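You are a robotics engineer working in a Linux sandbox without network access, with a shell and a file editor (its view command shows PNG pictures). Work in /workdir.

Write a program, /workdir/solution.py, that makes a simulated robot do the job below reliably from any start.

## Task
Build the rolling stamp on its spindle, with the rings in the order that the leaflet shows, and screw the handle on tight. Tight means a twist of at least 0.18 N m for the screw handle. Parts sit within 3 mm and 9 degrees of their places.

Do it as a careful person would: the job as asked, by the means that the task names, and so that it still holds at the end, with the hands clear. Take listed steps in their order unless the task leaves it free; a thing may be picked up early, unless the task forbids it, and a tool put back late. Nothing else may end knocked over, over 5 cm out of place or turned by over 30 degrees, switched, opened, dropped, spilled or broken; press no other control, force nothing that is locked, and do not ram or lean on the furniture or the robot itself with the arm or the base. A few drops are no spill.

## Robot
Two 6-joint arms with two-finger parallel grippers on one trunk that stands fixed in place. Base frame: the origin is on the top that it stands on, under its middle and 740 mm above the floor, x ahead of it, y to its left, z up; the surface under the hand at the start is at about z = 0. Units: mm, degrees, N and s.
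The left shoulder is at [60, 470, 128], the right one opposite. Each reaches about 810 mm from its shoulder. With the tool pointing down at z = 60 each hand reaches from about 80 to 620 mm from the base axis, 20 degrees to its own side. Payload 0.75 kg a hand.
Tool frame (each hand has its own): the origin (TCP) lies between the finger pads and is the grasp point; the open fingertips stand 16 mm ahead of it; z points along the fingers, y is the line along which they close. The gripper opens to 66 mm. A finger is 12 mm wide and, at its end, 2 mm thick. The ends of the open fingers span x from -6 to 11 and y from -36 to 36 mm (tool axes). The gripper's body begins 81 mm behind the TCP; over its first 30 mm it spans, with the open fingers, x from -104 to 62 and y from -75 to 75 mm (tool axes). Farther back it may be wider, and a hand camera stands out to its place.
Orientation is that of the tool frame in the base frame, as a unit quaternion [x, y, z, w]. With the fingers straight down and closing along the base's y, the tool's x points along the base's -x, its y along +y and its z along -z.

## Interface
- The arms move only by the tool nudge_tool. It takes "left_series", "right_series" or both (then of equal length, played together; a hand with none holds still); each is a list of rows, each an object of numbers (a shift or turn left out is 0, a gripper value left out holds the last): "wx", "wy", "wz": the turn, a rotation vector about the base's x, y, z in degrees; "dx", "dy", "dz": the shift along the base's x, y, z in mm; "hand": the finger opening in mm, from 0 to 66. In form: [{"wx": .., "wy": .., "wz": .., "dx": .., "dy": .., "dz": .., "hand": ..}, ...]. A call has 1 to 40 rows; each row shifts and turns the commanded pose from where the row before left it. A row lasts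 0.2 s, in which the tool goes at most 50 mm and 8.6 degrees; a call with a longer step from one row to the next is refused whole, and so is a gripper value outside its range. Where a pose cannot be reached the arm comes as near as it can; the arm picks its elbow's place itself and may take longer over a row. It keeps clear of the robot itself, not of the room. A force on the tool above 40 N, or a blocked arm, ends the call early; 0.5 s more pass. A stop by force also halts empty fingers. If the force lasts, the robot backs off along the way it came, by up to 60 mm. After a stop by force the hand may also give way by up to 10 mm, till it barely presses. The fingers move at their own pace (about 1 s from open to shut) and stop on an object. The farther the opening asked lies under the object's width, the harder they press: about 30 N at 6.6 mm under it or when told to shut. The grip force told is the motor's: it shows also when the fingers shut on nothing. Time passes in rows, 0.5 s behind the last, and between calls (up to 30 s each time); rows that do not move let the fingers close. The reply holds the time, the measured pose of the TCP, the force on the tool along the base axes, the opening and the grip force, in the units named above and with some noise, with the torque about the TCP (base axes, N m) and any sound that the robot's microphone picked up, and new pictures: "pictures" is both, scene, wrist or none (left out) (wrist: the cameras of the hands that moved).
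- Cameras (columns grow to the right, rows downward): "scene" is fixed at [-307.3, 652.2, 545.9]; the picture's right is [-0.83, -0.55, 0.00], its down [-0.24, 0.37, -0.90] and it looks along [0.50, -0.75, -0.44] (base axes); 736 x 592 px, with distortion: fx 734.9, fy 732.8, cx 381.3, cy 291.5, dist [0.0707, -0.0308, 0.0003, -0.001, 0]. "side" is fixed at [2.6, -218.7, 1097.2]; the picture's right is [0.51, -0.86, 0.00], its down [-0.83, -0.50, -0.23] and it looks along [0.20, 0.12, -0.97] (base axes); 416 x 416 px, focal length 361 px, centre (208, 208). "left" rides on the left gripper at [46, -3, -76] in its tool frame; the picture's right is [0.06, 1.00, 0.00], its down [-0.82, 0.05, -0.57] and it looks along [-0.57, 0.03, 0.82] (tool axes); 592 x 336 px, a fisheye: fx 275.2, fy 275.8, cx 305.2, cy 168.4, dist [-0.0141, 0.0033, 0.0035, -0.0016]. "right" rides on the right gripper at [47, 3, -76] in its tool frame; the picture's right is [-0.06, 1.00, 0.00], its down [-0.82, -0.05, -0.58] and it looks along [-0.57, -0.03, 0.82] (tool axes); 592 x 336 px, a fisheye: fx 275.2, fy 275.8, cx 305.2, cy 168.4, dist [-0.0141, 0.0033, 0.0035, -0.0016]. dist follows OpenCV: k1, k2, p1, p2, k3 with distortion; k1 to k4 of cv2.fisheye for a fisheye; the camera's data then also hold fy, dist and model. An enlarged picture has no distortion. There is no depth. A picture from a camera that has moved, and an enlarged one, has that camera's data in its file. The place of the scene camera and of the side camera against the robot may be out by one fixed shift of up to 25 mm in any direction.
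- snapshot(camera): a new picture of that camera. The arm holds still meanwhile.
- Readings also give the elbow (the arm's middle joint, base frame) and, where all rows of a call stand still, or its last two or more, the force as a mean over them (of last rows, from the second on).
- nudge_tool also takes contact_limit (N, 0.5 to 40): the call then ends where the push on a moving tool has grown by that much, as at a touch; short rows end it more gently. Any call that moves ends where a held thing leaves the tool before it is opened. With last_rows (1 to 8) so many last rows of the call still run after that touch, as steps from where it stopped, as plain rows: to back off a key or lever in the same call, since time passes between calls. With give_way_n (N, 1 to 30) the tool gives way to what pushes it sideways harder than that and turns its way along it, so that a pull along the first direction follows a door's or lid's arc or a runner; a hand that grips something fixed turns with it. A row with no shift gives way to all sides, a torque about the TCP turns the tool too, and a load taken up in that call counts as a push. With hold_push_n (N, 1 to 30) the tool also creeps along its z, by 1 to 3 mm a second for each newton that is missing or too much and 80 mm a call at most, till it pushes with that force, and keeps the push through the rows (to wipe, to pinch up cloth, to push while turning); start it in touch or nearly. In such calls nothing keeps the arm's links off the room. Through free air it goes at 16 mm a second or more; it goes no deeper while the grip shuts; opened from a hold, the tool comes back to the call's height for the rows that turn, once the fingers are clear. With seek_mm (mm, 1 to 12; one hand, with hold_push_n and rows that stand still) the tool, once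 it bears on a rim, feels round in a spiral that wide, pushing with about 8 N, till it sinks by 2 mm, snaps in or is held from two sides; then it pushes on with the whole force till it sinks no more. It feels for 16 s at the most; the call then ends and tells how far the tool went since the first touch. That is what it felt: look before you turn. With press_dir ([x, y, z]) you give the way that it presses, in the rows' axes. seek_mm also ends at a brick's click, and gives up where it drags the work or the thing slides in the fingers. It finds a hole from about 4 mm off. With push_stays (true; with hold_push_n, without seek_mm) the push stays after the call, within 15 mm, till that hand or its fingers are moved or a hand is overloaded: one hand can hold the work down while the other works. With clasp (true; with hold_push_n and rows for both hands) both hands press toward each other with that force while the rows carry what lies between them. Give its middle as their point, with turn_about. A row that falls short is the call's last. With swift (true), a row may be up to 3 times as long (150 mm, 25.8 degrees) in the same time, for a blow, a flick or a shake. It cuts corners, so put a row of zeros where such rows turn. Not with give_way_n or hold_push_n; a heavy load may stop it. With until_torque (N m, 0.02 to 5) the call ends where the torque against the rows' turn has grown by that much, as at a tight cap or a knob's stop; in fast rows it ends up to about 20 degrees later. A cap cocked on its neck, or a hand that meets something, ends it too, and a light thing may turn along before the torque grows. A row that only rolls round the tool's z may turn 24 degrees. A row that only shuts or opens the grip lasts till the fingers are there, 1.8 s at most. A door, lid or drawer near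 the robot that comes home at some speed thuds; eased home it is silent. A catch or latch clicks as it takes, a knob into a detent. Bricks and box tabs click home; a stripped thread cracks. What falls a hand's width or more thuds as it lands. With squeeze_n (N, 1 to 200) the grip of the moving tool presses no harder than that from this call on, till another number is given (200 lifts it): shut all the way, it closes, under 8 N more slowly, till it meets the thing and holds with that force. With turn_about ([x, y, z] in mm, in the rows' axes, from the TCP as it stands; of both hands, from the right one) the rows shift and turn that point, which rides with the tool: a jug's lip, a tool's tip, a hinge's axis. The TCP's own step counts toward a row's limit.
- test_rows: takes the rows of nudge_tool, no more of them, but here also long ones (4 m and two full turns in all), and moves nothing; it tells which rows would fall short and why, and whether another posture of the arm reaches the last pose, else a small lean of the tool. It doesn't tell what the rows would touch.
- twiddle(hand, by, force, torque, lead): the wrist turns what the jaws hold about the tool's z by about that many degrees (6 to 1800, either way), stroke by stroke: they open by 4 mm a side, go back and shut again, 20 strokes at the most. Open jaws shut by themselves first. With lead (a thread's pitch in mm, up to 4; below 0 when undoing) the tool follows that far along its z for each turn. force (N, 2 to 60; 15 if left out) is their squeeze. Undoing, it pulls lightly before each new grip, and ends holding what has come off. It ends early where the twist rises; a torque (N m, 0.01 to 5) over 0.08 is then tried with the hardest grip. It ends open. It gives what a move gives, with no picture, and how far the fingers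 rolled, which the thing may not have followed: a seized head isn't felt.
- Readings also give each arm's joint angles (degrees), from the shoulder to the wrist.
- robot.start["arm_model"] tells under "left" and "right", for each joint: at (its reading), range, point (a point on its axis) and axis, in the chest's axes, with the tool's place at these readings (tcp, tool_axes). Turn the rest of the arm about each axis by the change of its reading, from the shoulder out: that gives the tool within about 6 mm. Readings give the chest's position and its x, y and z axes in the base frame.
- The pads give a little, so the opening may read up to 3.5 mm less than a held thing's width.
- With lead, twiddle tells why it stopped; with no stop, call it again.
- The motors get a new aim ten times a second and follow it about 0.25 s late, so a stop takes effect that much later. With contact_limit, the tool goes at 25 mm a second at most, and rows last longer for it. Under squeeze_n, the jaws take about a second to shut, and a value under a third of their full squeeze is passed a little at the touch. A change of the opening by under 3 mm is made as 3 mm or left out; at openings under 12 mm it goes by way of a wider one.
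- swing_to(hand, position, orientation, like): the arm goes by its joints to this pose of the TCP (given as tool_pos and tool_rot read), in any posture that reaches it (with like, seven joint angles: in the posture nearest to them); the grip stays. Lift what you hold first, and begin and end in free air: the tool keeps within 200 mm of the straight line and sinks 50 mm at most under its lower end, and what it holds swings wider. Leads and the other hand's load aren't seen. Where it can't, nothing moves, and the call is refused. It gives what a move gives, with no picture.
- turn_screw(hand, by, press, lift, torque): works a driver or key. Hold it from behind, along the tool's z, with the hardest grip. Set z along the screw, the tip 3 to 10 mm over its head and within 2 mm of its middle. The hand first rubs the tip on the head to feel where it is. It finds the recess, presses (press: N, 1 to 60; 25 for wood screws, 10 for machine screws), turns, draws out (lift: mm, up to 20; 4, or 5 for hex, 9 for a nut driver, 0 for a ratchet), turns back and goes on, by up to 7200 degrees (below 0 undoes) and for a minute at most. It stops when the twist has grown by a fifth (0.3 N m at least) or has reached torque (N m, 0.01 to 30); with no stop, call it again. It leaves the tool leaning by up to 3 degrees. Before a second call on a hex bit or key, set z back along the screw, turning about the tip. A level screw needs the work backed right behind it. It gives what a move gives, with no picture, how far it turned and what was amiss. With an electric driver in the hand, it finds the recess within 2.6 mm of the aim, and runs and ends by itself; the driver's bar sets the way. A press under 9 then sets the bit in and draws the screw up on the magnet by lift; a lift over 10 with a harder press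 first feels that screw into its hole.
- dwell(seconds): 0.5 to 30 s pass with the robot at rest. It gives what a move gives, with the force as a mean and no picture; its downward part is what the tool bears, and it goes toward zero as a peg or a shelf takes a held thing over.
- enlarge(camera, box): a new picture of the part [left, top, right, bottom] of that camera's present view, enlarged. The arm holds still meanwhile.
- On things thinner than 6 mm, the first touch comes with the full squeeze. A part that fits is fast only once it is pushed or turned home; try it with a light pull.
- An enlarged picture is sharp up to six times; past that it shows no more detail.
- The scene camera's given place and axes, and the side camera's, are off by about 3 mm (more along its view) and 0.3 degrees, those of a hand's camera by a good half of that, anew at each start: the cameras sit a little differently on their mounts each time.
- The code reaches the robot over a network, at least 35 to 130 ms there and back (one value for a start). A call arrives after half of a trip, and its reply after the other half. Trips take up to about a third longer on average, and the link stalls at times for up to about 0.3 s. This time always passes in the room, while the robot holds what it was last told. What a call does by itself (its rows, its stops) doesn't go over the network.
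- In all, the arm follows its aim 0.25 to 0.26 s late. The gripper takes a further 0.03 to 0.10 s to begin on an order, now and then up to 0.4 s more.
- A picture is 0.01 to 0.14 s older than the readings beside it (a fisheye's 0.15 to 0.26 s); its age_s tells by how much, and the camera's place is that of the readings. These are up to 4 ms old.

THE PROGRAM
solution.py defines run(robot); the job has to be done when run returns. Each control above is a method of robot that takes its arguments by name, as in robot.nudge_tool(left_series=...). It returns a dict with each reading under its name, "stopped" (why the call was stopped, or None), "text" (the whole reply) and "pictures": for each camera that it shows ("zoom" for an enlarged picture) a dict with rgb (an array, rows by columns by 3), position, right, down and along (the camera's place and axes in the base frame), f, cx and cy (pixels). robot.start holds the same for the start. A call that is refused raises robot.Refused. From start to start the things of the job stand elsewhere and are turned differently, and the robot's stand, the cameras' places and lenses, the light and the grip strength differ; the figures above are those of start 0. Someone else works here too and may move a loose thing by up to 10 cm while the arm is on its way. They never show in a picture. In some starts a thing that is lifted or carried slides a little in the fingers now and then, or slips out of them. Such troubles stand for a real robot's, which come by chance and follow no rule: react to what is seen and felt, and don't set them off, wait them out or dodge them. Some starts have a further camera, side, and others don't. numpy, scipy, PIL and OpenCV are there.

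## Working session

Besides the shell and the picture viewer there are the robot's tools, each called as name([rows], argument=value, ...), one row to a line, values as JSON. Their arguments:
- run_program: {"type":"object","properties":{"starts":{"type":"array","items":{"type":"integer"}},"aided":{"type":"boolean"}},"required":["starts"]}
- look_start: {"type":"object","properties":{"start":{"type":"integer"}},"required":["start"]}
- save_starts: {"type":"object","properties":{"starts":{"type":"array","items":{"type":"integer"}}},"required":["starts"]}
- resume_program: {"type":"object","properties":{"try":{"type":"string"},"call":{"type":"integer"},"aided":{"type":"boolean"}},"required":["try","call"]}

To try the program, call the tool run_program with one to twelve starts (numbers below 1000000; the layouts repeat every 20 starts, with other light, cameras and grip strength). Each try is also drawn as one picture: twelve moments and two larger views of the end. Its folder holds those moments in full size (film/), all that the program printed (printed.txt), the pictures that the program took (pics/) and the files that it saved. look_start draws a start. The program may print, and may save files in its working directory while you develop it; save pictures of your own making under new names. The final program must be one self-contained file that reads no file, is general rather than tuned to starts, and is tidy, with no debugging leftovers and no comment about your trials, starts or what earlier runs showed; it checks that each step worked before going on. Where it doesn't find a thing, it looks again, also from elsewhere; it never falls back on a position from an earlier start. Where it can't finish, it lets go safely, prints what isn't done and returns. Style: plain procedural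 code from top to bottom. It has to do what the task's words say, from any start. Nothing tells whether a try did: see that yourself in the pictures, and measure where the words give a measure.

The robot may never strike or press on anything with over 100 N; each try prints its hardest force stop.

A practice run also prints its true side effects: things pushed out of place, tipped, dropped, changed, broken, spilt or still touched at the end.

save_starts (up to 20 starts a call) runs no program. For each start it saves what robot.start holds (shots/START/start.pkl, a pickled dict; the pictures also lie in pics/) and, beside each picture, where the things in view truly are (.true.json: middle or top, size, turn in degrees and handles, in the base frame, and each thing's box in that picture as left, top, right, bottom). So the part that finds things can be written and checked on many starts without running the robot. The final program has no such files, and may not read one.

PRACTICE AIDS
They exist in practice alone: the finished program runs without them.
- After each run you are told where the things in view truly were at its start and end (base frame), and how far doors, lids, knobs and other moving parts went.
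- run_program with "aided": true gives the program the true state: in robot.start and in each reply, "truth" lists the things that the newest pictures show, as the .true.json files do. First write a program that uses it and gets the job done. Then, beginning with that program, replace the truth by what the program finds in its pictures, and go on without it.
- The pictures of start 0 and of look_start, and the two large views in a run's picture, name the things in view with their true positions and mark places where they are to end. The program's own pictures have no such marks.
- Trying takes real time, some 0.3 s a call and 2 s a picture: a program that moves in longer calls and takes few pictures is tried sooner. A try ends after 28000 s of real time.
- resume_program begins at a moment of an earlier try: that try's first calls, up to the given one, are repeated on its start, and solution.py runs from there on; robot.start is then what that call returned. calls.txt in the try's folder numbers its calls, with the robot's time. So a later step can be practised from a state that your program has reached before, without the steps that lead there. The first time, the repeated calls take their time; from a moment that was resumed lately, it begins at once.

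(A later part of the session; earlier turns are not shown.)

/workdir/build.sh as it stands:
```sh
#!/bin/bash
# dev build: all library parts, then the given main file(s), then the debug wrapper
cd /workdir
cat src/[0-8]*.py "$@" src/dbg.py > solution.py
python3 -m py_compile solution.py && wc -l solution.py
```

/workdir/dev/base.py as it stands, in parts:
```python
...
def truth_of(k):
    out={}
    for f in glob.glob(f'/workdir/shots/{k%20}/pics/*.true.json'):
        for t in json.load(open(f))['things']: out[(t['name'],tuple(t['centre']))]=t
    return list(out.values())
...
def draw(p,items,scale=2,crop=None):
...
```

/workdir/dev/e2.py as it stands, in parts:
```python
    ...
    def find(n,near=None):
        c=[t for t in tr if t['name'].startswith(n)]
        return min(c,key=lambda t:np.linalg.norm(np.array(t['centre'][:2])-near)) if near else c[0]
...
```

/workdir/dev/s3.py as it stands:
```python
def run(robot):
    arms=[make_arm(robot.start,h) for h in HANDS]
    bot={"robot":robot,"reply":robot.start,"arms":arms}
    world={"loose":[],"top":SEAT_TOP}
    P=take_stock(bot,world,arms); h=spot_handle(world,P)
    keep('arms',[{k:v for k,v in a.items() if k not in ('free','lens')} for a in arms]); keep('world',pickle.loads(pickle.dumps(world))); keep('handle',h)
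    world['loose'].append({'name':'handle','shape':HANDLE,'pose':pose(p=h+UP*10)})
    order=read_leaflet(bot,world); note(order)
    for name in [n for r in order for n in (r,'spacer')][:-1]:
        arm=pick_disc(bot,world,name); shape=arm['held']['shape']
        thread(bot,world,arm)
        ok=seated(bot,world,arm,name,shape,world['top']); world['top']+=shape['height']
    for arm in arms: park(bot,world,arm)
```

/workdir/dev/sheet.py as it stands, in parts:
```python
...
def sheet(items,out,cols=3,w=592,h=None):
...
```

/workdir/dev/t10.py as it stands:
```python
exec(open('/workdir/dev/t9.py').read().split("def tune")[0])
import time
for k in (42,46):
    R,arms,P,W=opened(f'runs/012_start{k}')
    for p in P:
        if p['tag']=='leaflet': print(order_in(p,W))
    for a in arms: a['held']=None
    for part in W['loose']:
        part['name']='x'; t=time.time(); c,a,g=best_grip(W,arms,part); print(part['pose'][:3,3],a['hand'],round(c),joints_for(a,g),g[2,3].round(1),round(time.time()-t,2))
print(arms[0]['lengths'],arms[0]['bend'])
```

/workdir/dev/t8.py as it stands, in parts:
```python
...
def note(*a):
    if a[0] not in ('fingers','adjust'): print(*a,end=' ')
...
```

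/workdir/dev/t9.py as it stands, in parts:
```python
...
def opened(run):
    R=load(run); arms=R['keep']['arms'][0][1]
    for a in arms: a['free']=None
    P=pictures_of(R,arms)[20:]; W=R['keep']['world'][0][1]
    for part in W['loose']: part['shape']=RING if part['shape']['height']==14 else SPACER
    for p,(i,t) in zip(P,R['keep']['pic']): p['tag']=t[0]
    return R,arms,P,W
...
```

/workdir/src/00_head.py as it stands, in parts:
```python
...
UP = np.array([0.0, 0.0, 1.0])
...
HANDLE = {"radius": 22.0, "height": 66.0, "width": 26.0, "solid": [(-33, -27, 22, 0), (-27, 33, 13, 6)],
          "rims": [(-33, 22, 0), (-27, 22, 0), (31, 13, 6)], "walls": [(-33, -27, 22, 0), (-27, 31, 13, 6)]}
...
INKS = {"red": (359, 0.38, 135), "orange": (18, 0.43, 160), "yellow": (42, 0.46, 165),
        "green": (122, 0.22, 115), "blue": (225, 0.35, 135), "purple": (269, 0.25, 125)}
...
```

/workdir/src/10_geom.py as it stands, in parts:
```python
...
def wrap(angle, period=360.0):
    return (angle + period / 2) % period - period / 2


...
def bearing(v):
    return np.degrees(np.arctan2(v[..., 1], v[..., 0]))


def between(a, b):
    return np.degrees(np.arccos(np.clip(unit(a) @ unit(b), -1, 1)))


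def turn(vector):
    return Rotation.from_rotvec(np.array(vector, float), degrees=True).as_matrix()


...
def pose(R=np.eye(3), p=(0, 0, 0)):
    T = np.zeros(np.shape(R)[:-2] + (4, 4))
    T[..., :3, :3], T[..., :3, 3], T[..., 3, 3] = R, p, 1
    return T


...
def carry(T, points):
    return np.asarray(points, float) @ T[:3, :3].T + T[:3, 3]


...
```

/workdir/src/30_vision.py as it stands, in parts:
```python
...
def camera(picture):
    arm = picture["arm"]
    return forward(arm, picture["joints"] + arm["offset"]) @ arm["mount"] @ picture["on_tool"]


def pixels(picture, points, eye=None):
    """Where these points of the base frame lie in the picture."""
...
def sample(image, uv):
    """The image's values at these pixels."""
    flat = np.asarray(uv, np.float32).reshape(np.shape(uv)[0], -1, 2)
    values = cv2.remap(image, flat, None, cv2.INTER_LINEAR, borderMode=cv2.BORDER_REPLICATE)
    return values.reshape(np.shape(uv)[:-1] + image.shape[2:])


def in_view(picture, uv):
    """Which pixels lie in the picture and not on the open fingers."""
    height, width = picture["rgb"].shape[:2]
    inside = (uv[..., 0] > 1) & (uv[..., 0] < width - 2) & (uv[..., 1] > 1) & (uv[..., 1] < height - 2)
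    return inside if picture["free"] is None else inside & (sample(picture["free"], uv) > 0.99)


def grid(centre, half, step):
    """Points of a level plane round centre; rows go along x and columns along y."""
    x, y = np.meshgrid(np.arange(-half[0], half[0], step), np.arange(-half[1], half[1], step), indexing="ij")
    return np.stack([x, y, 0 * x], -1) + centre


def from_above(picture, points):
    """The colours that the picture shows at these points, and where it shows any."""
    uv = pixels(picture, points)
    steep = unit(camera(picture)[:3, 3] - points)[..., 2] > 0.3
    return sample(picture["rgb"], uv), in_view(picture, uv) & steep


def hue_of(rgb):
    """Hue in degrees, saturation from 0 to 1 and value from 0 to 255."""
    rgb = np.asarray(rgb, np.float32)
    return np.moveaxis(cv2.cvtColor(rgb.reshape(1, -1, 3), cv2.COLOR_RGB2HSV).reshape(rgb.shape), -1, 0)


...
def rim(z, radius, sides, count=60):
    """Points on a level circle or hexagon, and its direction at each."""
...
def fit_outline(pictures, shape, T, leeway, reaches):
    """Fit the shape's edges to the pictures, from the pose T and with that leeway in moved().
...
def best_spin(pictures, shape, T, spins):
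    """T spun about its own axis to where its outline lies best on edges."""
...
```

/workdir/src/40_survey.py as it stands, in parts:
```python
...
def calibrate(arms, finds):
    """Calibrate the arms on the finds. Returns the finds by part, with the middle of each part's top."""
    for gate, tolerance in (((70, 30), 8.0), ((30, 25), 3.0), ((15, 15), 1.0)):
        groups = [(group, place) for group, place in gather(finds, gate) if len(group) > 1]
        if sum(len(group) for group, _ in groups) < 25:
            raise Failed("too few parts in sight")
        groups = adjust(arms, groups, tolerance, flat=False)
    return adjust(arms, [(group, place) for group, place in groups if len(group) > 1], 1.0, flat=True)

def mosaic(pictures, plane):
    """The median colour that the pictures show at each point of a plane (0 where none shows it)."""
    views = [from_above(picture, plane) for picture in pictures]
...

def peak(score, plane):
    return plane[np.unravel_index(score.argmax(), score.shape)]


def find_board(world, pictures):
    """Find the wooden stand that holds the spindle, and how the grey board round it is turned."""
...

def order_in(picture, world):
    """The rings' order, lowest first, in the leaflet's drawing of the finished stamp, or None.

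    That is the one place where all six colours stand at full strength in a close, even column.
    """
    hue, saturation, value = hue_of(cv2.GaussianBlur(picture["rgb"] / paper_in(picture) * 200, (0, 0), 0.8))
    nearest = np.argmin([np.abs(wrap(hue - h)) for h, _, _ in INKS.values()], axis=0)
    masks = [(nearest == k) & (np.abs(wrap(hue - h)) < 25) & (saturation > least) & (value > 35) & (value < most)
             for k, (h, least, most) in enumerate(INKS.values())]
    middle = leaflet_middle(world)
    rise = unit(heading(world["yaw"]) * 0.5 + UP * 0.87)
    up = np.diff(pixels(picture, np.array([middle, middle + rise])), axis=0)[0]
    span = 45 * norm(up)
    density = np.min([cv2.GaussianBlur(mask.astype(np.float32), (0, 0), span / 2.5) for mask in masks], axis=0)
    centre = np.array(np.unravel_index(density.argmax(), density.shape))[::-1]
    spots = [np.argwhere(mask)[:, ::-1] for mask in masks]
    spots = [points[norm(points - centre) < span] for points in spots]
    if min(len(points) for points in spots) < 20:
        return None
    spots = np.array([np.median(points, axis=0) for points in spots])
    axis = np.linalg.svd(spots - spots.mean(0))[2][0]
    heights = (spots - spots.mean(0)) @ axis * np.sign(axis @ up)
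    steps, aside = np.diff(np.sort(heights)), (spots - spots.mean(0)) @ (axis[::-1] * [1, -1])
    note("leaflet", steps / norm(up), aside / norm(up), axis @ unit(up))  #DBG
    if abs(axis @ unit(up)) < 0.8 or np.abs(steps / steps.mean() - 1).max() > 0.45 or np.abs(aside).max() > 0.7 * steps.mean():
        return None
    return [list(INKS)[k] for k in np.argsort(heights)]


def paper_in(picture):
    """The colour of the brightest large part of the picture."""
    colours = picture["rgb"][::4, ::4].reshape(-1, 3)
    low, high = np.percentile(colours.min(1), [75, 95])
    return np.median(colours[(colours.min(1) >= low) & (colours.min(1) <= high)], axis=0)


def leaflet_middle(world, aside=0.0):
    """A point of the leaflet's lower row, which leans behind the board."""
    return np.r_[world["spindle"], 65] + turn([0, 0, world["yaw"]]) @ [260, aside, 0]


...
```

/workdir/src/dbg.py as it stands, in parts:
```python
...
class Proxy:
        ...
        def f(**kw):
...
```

```bash
cd /workdir && python3 - <<'E'
p='src/40_survey.py'; s=open(p).read()
old=s[s.index("def order_in("):s.index("def paper_in(")]
new='''def order_in(picture, world):
    """The rings' order, lowest first, in the leaflet's drawing of the finished stamp, or None.

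    That is the one place where all six colours stand at full strength in a close, even column.
    """
    step = 0.6
    rise, aside = np.meshgrid(np.arange(-90, 150, step), np.arange(-300, 300, step), indexing="ij")
    page = leaflet_middle(world) + np.stack([0.5 * rise, aside, 0.87 * rise], -1) @ turn([0, 0, world["yaw"]]).T
    uv = pixels(picture, page)
    hue, saturation, value = hue_of(sample(cv2.GaussianBlur(picture["rgb"] / paper_in(picture) * 200, (0, 0), 0.8), uv))
    nearest = np.where(in_view(picture, uv), np.argmin([np.abs(wrap(hue - h)) for h, _, _ in INKS.values()], axis=0), -1)
    masks = [(nearest == k) & (np.abs(wrap(hue - h)) < 25) & (saturation > least) & (value > 35) & (value < most)
             for k, (h, least, most) in enumerate(INKS.values())]
    window = np.array([70, 18]) / step
    counts = [cv2.boxFilter(mask.astype(np.float32), -1, tuple(int(v) for v in window[::-1]), normalize=False) for mask in masks]
    fewest = cv2.blur(np.min(counts, axis=0), (15, 15))
    if fewest.max() < 40:
        return None
    centre = np.array(np.unravel_index(fewest.argmax(), fewest.shape))
    spots = [np.argwhere(mask) for mask in masks]
    heights, across = step * np.array([np.median(s[(np.abs(s - centre) < window * 0.6).all(1)], axis=0) for s in spots]).T
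    steps = np.diff(np.sort(heights))
    note("leaflet", fewest.max(), steps, across - across.mean())  #DBG
    if np.abs(steps / steps.mean() - 1).max() > 0.45 or np.ptp(across) > 1.2 * steps.mean():
        return None
    return [list(INKS)[k] for k in np.argsort(heights)]


'''
s=s.replace(old,new)
open(p,'w').write(s)
E
python3 dev/t10.py | grep -v "^\[ *[-0-9]"; ./build.sh dev/s3.py
```

```text
leaflet 230.8 [ 9.6 10.2  9.6  9.6  9. ] [-0.3  0.3  0.3 -0.3  0.3 -0.3]
['red', 'blue', 'yellow', 'green', 'orange', 'purple']
leaflet 233.73334 [ 9.6 10.2  9.6  9.6  9. ] [-0.2 -0.2  0.4 -0.2  0.4 -0.2]
['red', 'blue', 'yellow', 'green', 'orange', 'purple']
leaflet 232.86667 [ 9.6 10.2  9.6  9.6  8.4] [-0.15 -0.15  0.45 -0.75  0.15  0.45]
['red', 'blue', 'yellow', 'green', 'orange', 'purple']
leaflet 233.0 [ 9.6 10.2  9.6  9.6  8.4] [-0.65  0.55  0.25 -0.65 -0.05  0.55]
['red', 'blue', 'yellow', 'green', 'orange', 'purple']
(np.float64(305.87703411665285), np.float64(299.97423222670307), np.float64(199.71001477141803)) 11.224136386331793
1297 solution.py
```

run_program(starts=[42])

```text
start 42: the program ran to its end; ended at 546 s after 355 calls; force stops 0; side effects: none; picture: runs/013_start42/film.png
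truly, at the start (base frame, mm): red stamp ring middle [235.0, 255.0, 16.0], turned -90.0 degrees; white spacer middle [155.0, -120.0, 13.0], turned 90.0 degrees; blue stamp ring middle [155.0, 160.0, 16.0], turned -73.0 degrees; white spacer middle [257.0, -246.0, 13.0], turned -93.0 degrees; yellow stamp ring middle [356.0, 296.0, 16.0], turned 140.0 degrees; white spacer middle [235.0, -120.0, 13.0], turned 90.0 degrees; green stamp ring middle [235.0, 160.0, 16.0], turned -39.0 degrees; white spacer middle [-44.0, -166.0, 4.0], turned -103.0 degrees; orange stamp ring middle [155.0, 255.0, 16.0], turned -22.0 degrees; white spacer middle [391.0, -19.0, 13.0], turned 168.0 degrees; purple stamp ring middle [358.0, 149.0, 16.0], turned -125.0 degrees; screw handle middle [377.0, -257.0, 27.0], turned 35.0 degrees; stamp spindle middle [225.0, 20.0, 114.0], turned -90.0 degrees; rolling stamp work board middle [265.0, 20.0, 25.0], turned -90.0 degrees; rolling stamp leaflet middle [540.0, 20.0, 133.0], turned -90.0 degrees
truly, at the end (base frame, mm): red stamp ring middle [225.0, 20.0, 86.0], turned 150.0 degrees; white spacer middle [225.0, 20.0, 97.0], turned 111.0 degrees; blue stamp ring middle [226.0, 20.0, 108.0], turned -90.0 degrees; white spacer middle [225.0, 20.0, 184.0], turned 46.0 degrees; yellow stamp ring middle [226.0, 20.0, 130.0], turned -150.0 degrees; white spacer middle [226.0, 20.0, 119.0], turned -28.0 degrees; green stamp ring middle [226.0, 20.0, 151.0], turned 90.0 degrees; white spacer middle [225.0, 20.0, 140.0], turned 107.0 degrees; orange stamp ring middle [226.0, 20.0, 173.0], turned 90.0 degrees; white spacer middle [226.0, 20.0, 162.0], turned 144.0 degrees; purple stamp ring middle [225.0, 20.0, 195.0], turned 90.0 degrees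; screw handle middle [377.0, -257.0, 27.0], turned 35.0 degrees
```

```bash
cd /workdir && cut -c1-200 runs/013_start42/log.txt
```

```text
  23   42.4 fingers 1.0 [ 1.67 -0.39 -0.74]
  44   79.4 fingers 1.0 [-2.1  -1.97  1.18]
  44   79.4 adjust 11 108 median 0.17 out 0 [-0.01  0.09  0.43  1.82  0.54 -1.24  0.25  0.62 -0.41 -0.1  -0.1  -0.01 -0.09 -0.87  0.71  0.12 -0.28 -0.  ] [-0.09 -0.04 -0.53  1.59 -0.47  1.08 -0.1   0.
  44   79.4 stand [225.94  22.95   0.16] 0.7942913385826772
  44   79.4 handle spot [ 375. -247.   24.] 1.0
  46   98.7 leaflet 259.0 [9.9 9.9 9.9 9.6 8.7] [ 0.3 -0.3  0.3 -0.3  0.3 -0.3]
  49  105.6 leaflet 257.4 [10.2  9.6  9.6  9.6  9. ] [ 0.3  0.3 -0.3 -0.3  0.3 -0.3]
  49  105.6 ['red', 'blue', 'yellow', 'green', 'orange', 'purple']
  49  105.6 plan red left 4 [233.83 257.77  16.06] [ -69.08    8.44  127.05   27.91   64.17 -138.27]
  54  113.3 close red 0.99 [-0.96  1.29  0.1 ] 16.16295680545685 0.09644827569572453
  58  117.3    settled 2 [ 0.28 -0.33 -0.59]
  60  119.6    settled 1 [-0.82  0.56  0.51]
  61  121.1 shut red 49.2 [ 0.19 -0.58 -0.11]
  64  128.4 held 0.98 [-0.79  0.84 -0.15] [-0.21 -0.23  0.29]
  64  128.4 tip 0.86 [ 0.59 -0.71 -0.04] [ 0.17 -0.03  0.31]
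  67  131.7    settled 2 [ 0.61  0.2  -0.7 ]
  69  134.0    settled 1 [-0.5  -0.16  1.49]
  70  139.9 down red 116.3 of 128.7 (136.0) [-1.21  3.06] [0.2, -5.2, 6.8] 49.2
  73  143.7 seated red 0.88 [ 0.5  -0.49  0.6 ] 0.10148786760885603 [  5.78   0.74 124.14]
  73  143.7 plan spacer left 3 [ 157.16 -117.74   13.04] [-78.6   36.1   80.18 -10.48  34.59  18.42]
  77  149.4 close spacer 0.98 [-0.03 -0.25 -0.14] 12.90250344663049 0.23921929066927877
  81  153.5    settled 2 [ 0.28 -0.88  0.95]
  85  157.6    settled 3 [ 0.45 -0.45 -0.02]
  86  158.8 shut spacer 32.9 [-0.54 -0.91  0.37]
  89  164.6 held 0.89 [ 0.31  0.86 -0.01] [-0.08 -0.45  0.02]
  89  164.6 tip 0.76 [ 0.34  0.38 -0.07] [-0.04 -0.08  0.07]
  99  173.7    settled 9 [ 0.38 -0.27  0.99]
 101  176.2    settled 1 [-0.04  0.2   1.8 ]
 102  181.8 down spacer 111.5 of 120.5 (122.0) [-1.76  1.41] [1.4, -3.4, 5.6] 32.9
 105  185.8 seated spacer 0.77 [ 0.41 -0.74  0.07] 0.11277063839642888 [ 37.01   0.22 133.51]
 105  185.8 plan blue right 3 [154.71 162.29  15.91] [82.78 44.79 64.4  -6.48 41.41 11.38]
 110  195.8 close blue 0.99 [-0.88  0.67  0.73] 16.631705121251187 0.02801381085107206
 112  198.0    settled 0 [-0.22  0.76  1.57]
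 116  201.9    settled 3 [-0.08 -0.18 -0.74]
 117  203.6 shut blue 49.0 [0.4 0.3 0.4]
 120  209.4 held 0.98 [ 0.49  0.21 -0.2 ] [-0.07  0.1   0.34]
 120  209.4 tip 0.78 [-0.34  0.67 -0.04] [-0.04 -0.02  0.42]
 123  213.0    settled 2 [ 0.03  0.45 -0.84]
 124  214.6    settled 0 [-0.32 -0.14  0.21]
 125  220.0 down blue 105.6 of 112.5 (114.0) [ 0.34 -2.58] [1.0, 3.8, 5.1] 49.0
 128  223.0 seated blue 0.85 [-0.7   0.76  0.6 ] 0.06391350442553409 [218.27   0.63  96.6 ]
 128  223.0 plan spacer right 3 [ 237.2  -117.04   13.13] [  53.98   31.69   88.12   17.96   84.53 -146.54]
 132  230.4 close spacer 1.00 [-1.05 -0.55 -0.3 ] 12.834183576422655 0.22267354081053378
 137  235.3    settled 3 [-1.03 -0.51 -0.56]
 141  239.7    settled 3 [-0.24  0.05  0.35]
 142  240.9 shut spacer 33.4 [0.2 0.2 0. ]
 145  247.9 held 0.93 [-1.46  0.14  1.32] [ 1.12 -0.97 -0.62]
 145  247.9 tip 0.87 [-0.37  1.03  0.14] [-0.29  0.07 -0.08]
 148  251.3    settled 2 [ 0.6   0.03 -1.48]
 150  253.5    settled 1 [-0.16 -0.74 -0.41]
 151  258.4 down spacer 92.1 of 98.5 (100.0) [ 1.47 -2.22] [0.0, 4.6, 4.7] 33.4
 154  261.6 seated spacer 0.85 [-1.62  1.48 -0.12] 0.0736872936977064 [ 48.31   0.14 136.87]
 154  261.6 plan yellow left 4 [354.2  299.94  16.19] [-14.73  18.26 111.95 -27.79  68.76 134.85]
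 159  271.4 close yellow 1.00 [-0.36 -0.71 -0.1 ] 16.09819068112528 0.08595827642478084
 161  273.6    settled 0 [1.   0.06 1.1 ]
 166  278.3    settled 4 [ 1.23  0.3  -0.52]
 167  280.0 shut yellow 49.2 [-0.89  0.01  0.01]
 170  286.2 held 0.98 [ 0.16  0.81 -0.52] [-0.12 -0.14 -0.35]
 170  286.2 tip 0.85 [0.34 0.31 0.05] [ 0.18 -0.01  0.  ]
 173  289.5    settled 2 [ 0.73 -0.2  -1.15]
 175  291.6    settled 1 [-0.86  0.17  0.93]
 176  295.9 down yellow 82.2 of 90.5 (92.0) [-2.4   2.24] [0.8, -2.5, 4.6] 49.2
 179  299.5 seated yellow 0.88 [ 0.98 -0.18  0.48] 0.09942986011757478 [ 42.58   0.85 147.5 ]
 179  299.5 plan spacer right 3 [ -41.22 -165.59    3.82] [  95.84   20.51  110.52   20.63   73.07 -146.83]
 184  312.3 close spacer 0.98 [-0.32 -0.72  0.41] 4.234539384693618 0.2055442067544836
 186  314.8    settled 0 [-0.68 -0.86  1.39]
 189  318.0    settled 2 [ 0.74 -0.33  0.15]
 190  319.2 shut spacer 34.3 [-0.11 -0.21 -0.31]
 193  328.7 held 0.89 [-0.53  0.22  0.61] [ 1.1  -0.83 -0.61]
 193  328.7 tip 0.79 [-0.44  0.8   0.19] [-0.28  0.05 -0.09]
 202  337.0    settled 8 [ 0.07 -0.45 -0.59]
 205  340.4    settled 2 [-0.28 -0.9   0.12]
 206  344.0 down spacer 73.9 of 76.5 (78.0) [ 0.65 -1.86] [0.1, 3.4, 4.8] 33.1
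 209  347.2 seated spacer 0.85 [-1.31  1.76 -0.42] 0.2299038718139128 [ 48.06   0.14 151.5 ]
 209  347.2 plan green left 4 [234.77 162.84  16.21] [-49.09  24.57 101.03 -20.06  78.61 146.7 ]
 214  358.4 close green 0.96 [-1.3  -0.28 -0.14] 16.07130008845957 0.06509853164367055
 216  360.6    settled 0 [-0.36 -0.18  2.3 ]
 217  362.2    settled 0 [-0.64 -0.04  0.16]
 218  363.9 shut green 48.7 [-0.1 -0.2 -0.6]
 221  371.3 held 0.96 [-0.33  0.63  2.93] [-0.51 -0.28 -0.13]
 221  371.3 tip 0.84 [ 0.55  0.04 -0.1 ] [ 0.05  0.05 -0.34]
 229  378.5    settled 7 [ 0.08 -0.65  1.64]
 233  382.4    unsettled [-0.26  1.24  3.4 ]
 234  386.0 down green 69.0 of 68.5 (70.0) [-1.32  1.61] [0.1, -0.8, 5.3] 48.7
 237  389.6 seated green 0.78 [0.46 0.74 0.29] 0.19984342822618142 [112.17   0.54  99.75]
 237  389.6 plan spacer left 3 [392.23 -14.7   12.89] [-56.11  34.57  83.23   2.89  32.35  -5.72]
 241  394.6 close spacer 0.99 [ 0.31  0.26 -0.05] 12.839186489521623 0.14935497895726438
 245  398.6    settled 2 [-0.24  0.64 -2.4 ]
 256  408.5    unsettled [-0.99  0.41 -1.46]
 257  409.7 shut spacer 32.9 [-1.18 -0.07  0.09]
 260  415.7 held 0.88 [-2.6   1.04  1.26] [-0.62 -0.79  0.35]
 260  415.7 tip 0.85 [ 0.51 -0.03  0.04] [0.21 0.   0.04]
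 263  419.3    settled 2 [-0.05  0.24 -0.65]
 267  423.5    unsettled [0.26 0.08 4.16]
 268  426.5 down spacer 52.3 of 54.5 (56.0) [-1.52  1.76] [0.2, -0.8, 4.9] 32.9
 271  430.1 seated spacer 0.85 [ 1.   -0.3  -0.62] 0.18802057837334224 [ 40.4   0.2 164.4]
 271  430.1 plan orange left 3 [153.98 257.2   15.94] [-47.07   5.02 132.22 -23.85  66.31 147.23]
 275  435.9 close orange 1.00 [-1.06 -0.39  0.28] 16.21945520251433 0.014257649299697297
 278  439.1    settled 1 [-0.41 -0.98 -1.1 ]
 280  441.3    settled 1 [-0.46  0.27  0.71]
 281  443.0 shut orange 49.2 [-0.01  0.1  -0.29]
 284  449.8 held 0.99 [-0.57  1.36 -0.34] [-0.12 -0.07 -0.03]
 284  449.8 tip 0.80 [ 0.94 -0.08  0.05] [ 0.2  -0.03  0.21]
 287  453.0    settled 2 [ 0.09 -0.41 -1.63]
 289  455.1    settled 1 [-0.31 -0.07  1.69]
 290  457.9 down orange 39.8 of 46.5 (48.0) [-0.76  2.63] [-1.1, -1.2, 4.6] 49.2
 293  461.7 seated orange 0.88 [ 0.84 -0.01  0.15] 0.06423605506379154 [ 22.77   0.83 165.83]
 293  461.7 plan spacer right 3 [ 260.28 -242.7    13.21] [ 63.49  15.08 116.69 -24.07  70.76 143.66]
 298  470.1 close spacer 0.99 [ 0.34 -0.39 -0.41] 12.7943802111014 0.12350808776722023
 300  472.5    settled 0 [-0.35 -0.73  0.45]
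 302  474.8    settled 1 [ 0.42 -0.61 -0.75]
 303  475.9 shut spacer 34.3 [-0.52  0.38 -0.11]
 306  483.6 held 0.96 [-1.02  0.28  1.04] [ 0.5  -0.23 -0.28]
 306  483.6 tip 0.87 [-0.44  0.9  -0.06] [-0.12 -0.03 -0.12]
 314  490.7    settled 7 [-0.1  -0.33 -0.29]
 318  494.6    settled 3 [ 0.06 -0.5   0.81]
 319  496.4 down spacer 30.2 of 32.5 (34.0) [-1.62 -0.88] [0.3, 2.5, 5.1] 34.3
 322  499.4 seated spacer 0.93 [-1.2   0.75 -0.99] 0.20896282317765869 [ 47.07   0.14 139.31]
 322  499.4 plan purple left 3 [357.82 152.95  16.  ] [ -56.79   36.6    79.48   21.69   85.33 -137.65]
 327  508.0 close purple 0.98 [-1.29  0.61  0.57] 16.56418619253443 0.07345860640002365
 331  511.7    settled 2 [-0.21 -0.64 -1.83]
 334  515.0    settled 2 [-0.45  0.41 -0.61]
 335  516.7 shut purple 49.2 [ 0.2 -0.2  0. ]
 338  525.5 held 0.98 [-0.09  1.02 -0.16] [-0.56 -0.18  0.08]
 338  525.5 tip 0.90 [0.68 0.14 0.12] [0.15 0.08 0.14]
 347  533.4    settled 8 [-0.13 -0.36  0.63]
 350  537.0    settled 2 [ 0.16  0.15 -1.61]
 351  538.7 down purple 24.5 of 24.5 (26.0) [-1.44  0.64] [-0.2, -1.2, 4.3] 49.2
 354  542.1 seated purple 0.97 [ 0.21  0.2  -0.06] 0.1714395167594995 [279.48   0.5  104.26]
```

View /workdir/runs/013_start42/film.png

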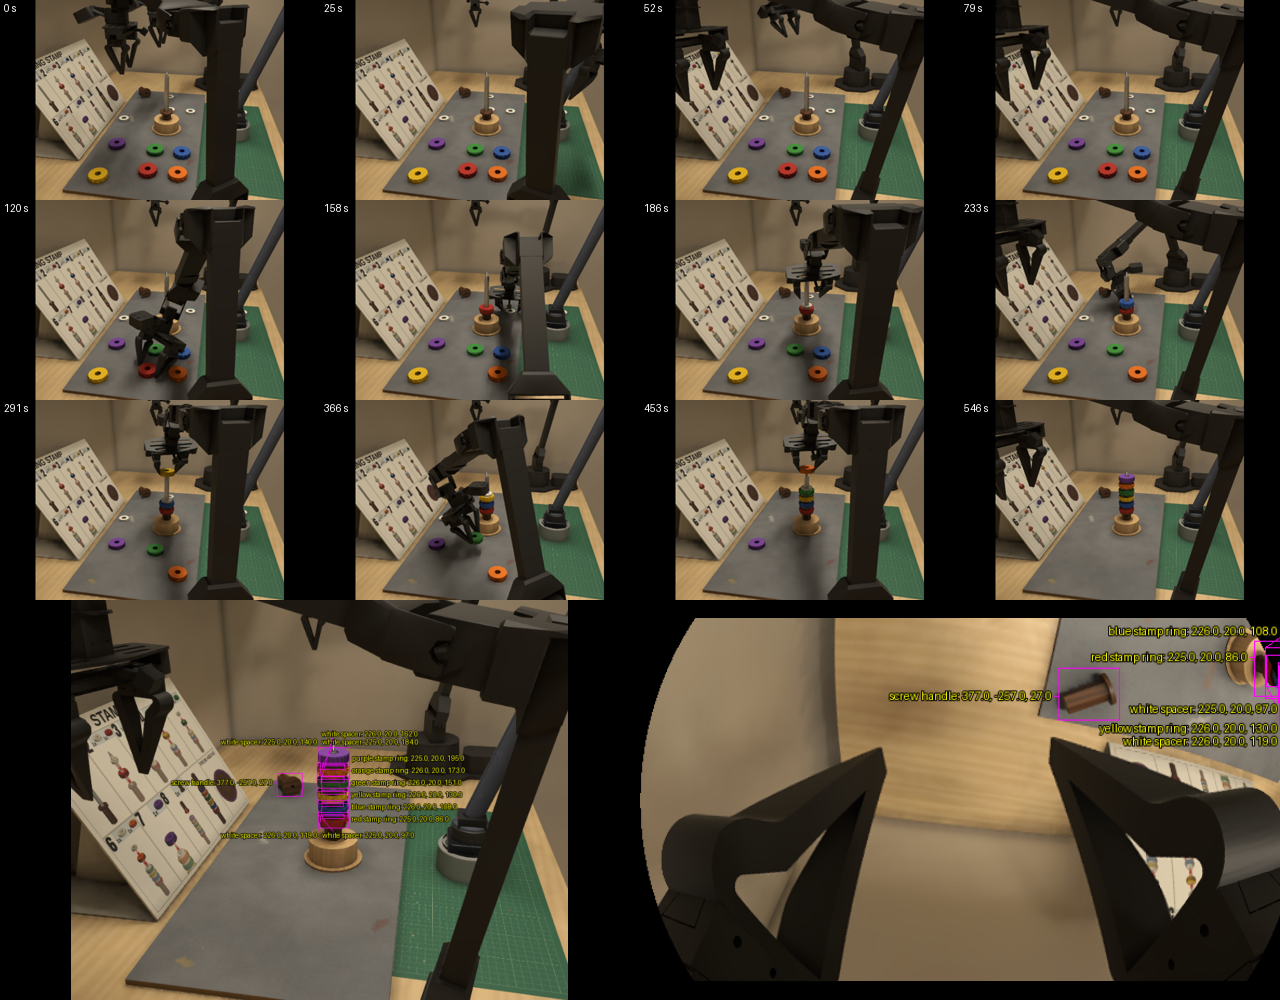

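```bash
cd /workdir && cat > dev/t12.py <<'E'
exec(open('/workdir/dev/t9.py').read().split("def tune")[0])
items=[]
def lifted(rgb):
    rgb=cv2.GaussianBlur(rgb,(0,0),0.8)+4
    L=np.log(rgb)
    return np.stack([60*(L.mean(-1)-2),128+200*(L[...,0]-L[...,1]),128+120*(L[...,1]-L[...,2])],-1)
for k in (42,46):
    R,arms,P,W=opened(f'runs/012_start{k}')
    H=[p for p in P if p['tag']=='handle']
    for p in H[:2]:
        im=p['rgb']; hue,sat,val=hue_of(cv2.GaussianBlur(im,(0,0),1.0))
        items.append(('',im.astype(np.uint8)[...,::-1].copy()))
        t=np.clip(lifted(im),0,255).astype(np.uint8)
        for c in range(3): items.append(('',np.dstack([t[...,c]]*3)))
sheet(items,'v/a.jpg',4,380,380)
E
python3 dev/t12.py
```

```text
(no output)
```

View /workdir/v/a.jpg

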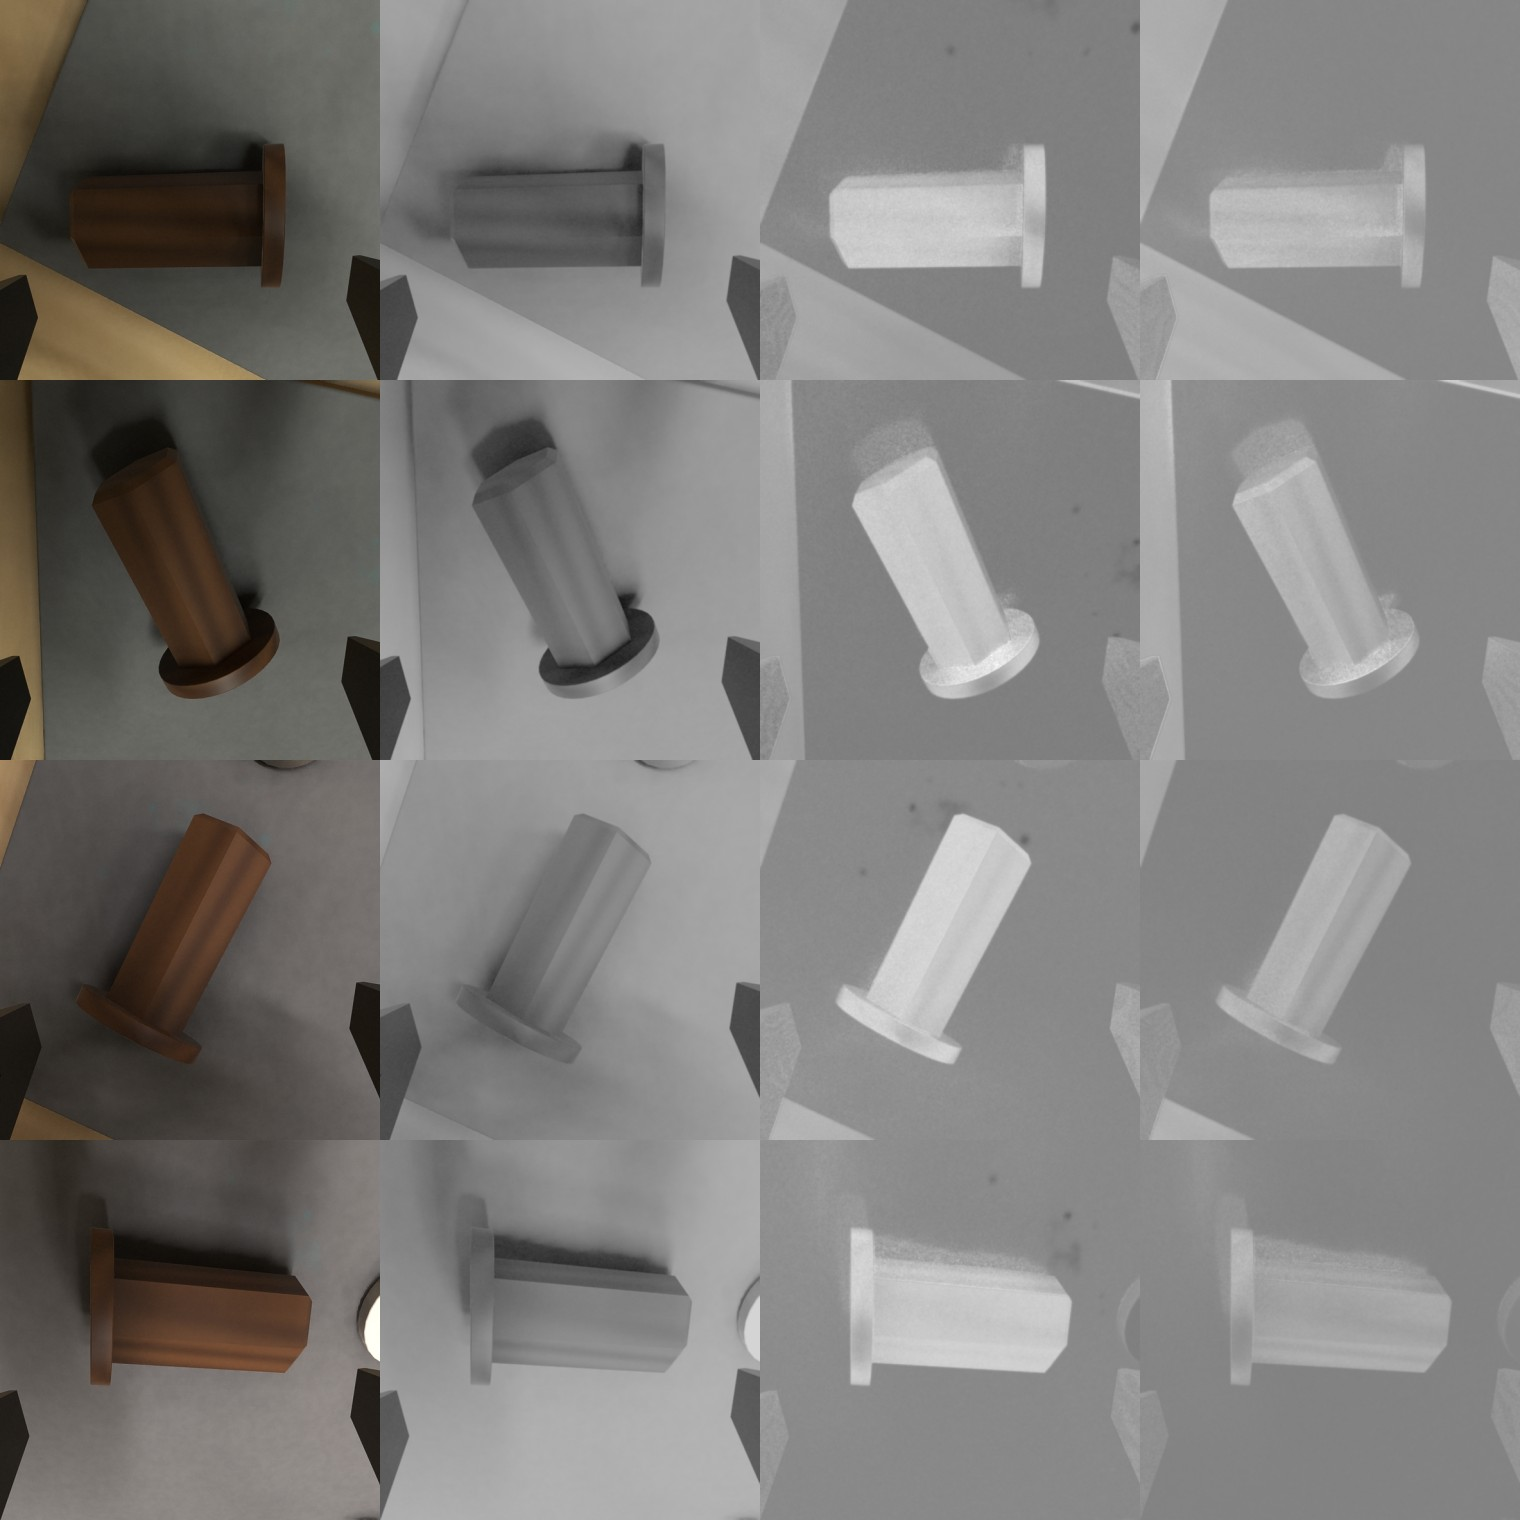

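```bash
cd /workdir && cat >> src/30_vision.py <<'E'
# ---------------------------------------------------------------- the handle in pictures

def reddened(picture):
    """The picture with its redness in the first channel, which sets the dark handle off from shadows."""
    light = np.log(cv2.GaussianBlur(picture["rgb"], (0, 0), 0.8) + 4)
    return {**picture, "rgb": np.stack([250 * (light[..., 0] - light[..., 1]), 25 * light.mean(-1)], -1)}


def lying_handle(yaw, place):
    return pose(turn([0, 0, yaw]) @ turn([0, 95, 0]), place)


def likeness(picture, T, plane, step):
    """How well the handle's silhouette fits a reddened picture, with the pose T moved to each point of a level plane."""
    eye, reach = camera(picture)[:3, 3], int(66 / step)
    inner = np.zeros((2 * reach + 1,) * 2, np.uint8)
    for low, high, radius, sides in HANDLE["solid"]:
        rays = carry(T, np.concatenate([rim(z, radius, sides)[0] for z in (low, high)])) - eye
        spots = (eye + rays * ((T[2, 3] - eye[2]) / rays[:, 2:]) - T[:3, 3])[:, 1::-1] / step + reach
        cv2.fillConvexPoly(inner, cv2.convexHull(np.round(spots * 8).astype(np.int32)), 1, shift=3)
    outer = cv2.dilate(inner, np.ones((2 * int(5 / step) + 1,) * 2)) - inner
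    red, shown = from_above(picture, plane)
    red = red[..., 0]
    stats = []
    for mask in (inner, outer):
        share, mean, square = [cv2.filter2D(np.float32(shown * red ** power), -1, np.float32(mask / mask.sum()),
                                            borderType=cv2.BORDER_CONSTANT) for power in (0, 1, 2)]
        mean, square = mean / np.maximum(share, 0.01), square / np.maximum(share, 0.01)
        stats.append((share, mean, np.maximum(square - mean ** 2, 0)))
    (share, mean, spread), (share_out, mean_out, spread_out) = stats
    return (mean - mean_out) / np.sqrt(spread + spread_out + 150) * (share > 0.8) * (share_out > 0.5)


def measure_handle(pictures, T, leeway):
    """Fit the handle near the pose T to reddened pictures."""
    T, _ = fit_outline(pictures, HANDLE, T, leeway, (4, 3, 2))
    T = best_spin(pictures, HANDLE, T, range(-30, 30, 10))
    return fit_outline(pictures, HANDLE, T, leeway, (2, 1.3, 0.8, 0.8))


def handle_in(picture, centre, half, step=1.6):
    """The handle, lying or standing within half (x, y) of centre, as the picture shows it best."""
    picture, best = reddened(picture), (0.0, pose(p=centre))
    for _ in range(2):
        found = []
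        for T in [lying_handle(yaw, centre) for yaw in range(0, 360, 12)] + [pose(p=centre + UP * 15)]:
            plane = grid(T[:3, 3], np.add(half, 50), step)
            score = likeness(picture, T, plane, step)
            found.append((score.max(), pose(T[:3, :3], peak(score, plane))))
        best = max(found, key=lambda find: find[0])
        centre, half = np.r_[best[1][:2, 3], centre[2]], (15, 15)
    T, match = measure_handle([picture], best[1], [5, 5, 5, 8, 8, 8])
    score = likeness(picture, T, grid(T[:3, 3], (70, 70), step), step)[40:49, 40:49].max()
    return {"name": "handle", "shape": HANDLE, "pose": T, "match": match, "score": score}


E
python3 - <<'E'
p='/workdir/src/40_survey.py'; s=open(p).read()
pk='''def peak(score, plane):
    return plane[np.unravel_index(score.argmax(), score.shape)]


'''
s=s.replace(pk,'').replace("flat=True)\n\ndef mosaic","flat=True)\n\n\ndef mosaic"); open(p,'w').write(s)
p='/workdir/src/30_vision.py'; s=open(p).read()
s=s.replace("def from_above(",pk+"def from_above("); open(p,'w').write(s)
E
cat > dev/t12.py <<'E'
exec(open('/workdir/dev/t9.py').read().split("def tune")[0])
import time
items=[]
for k in (42,46):
    R,arms,P,W=opened(f'runs/012_start{k}')
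    H=[p for p in P if p['tag']=='handle']; h=R['keep']['handle'][0][1]
    print([ (t['centre'],t['turn'] if 'turn' in t else t) for t in truth_of(k) if 'handle' in t['name']][:1])
    for p in H[:4]:
        t=time.time(); f=handle_in(p,np.r_[h[:2],27],(30,30)); T=f['pose']
        print(T[:3,3],bearing(T[:3,2]).round(1),between(T[:3,2],UP).round(1),T[2,1].round(2),'%.2f %.2f'%(f['match'],f['score']),round(time.time()-t,1))
        items.append(('',draw(p,[(HANDLE,T,'')],1)))
sheet(items,'v/a.jpg',4,380,380)
E
python3 dev/t12.py
```

```text
[([377.0, -257.0, 27.0], {'name': 'screw handle', 'centre': [377.0, -257.0, 27.0], 'size': [44.0, 41.0, 66.0], 'yaw': 35.0, 'tilt': 95, 'foot_top_z': [3.0, 51.0], 'box': [40, 65, 71, 109]})]
[ 379.2  -252.42   28.21] -54.4 96.5 -0.01 0.75 2.91 0.8
[ 378.29 -252.47   26.5 ] -54.8 96.0 -0.0 0.81 2.84 0.7
[ 380.42 -253.03   26.87] -55.0 95.2 -0.0 0.74 3.02 0.7
[ 377.6 -254.5   29.2] -54.5 95.8 -0.01 0.75 1.61 0.7
[([442.0, -243.0, 27.0], {'name': 'screw handle', 'centre': [442.0, -243.0, 27.0], 'size': [44.0, 41.0, 66.0], 'yaw': -91.0, 'tilt': 95, 'foot_top_z': [3.0, 51.0], 'box': [50, 122, 77, 161]})]
[ 442.85 -242.09   29.71] 179.1 94.1 0.0 0.82 2.78 1.0
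[ 442.59 -242.58   28.09] 179.3 95.2 0.0 0.75 2.22 0.7
[ 444.77 -242.93   27.47] 179.5 96.2 -0.01 0.81 2.76 0.7
[ 443.64 -241.84   27.74] 179.3 95.3 -0.0 0.73 2.51 0.6
```

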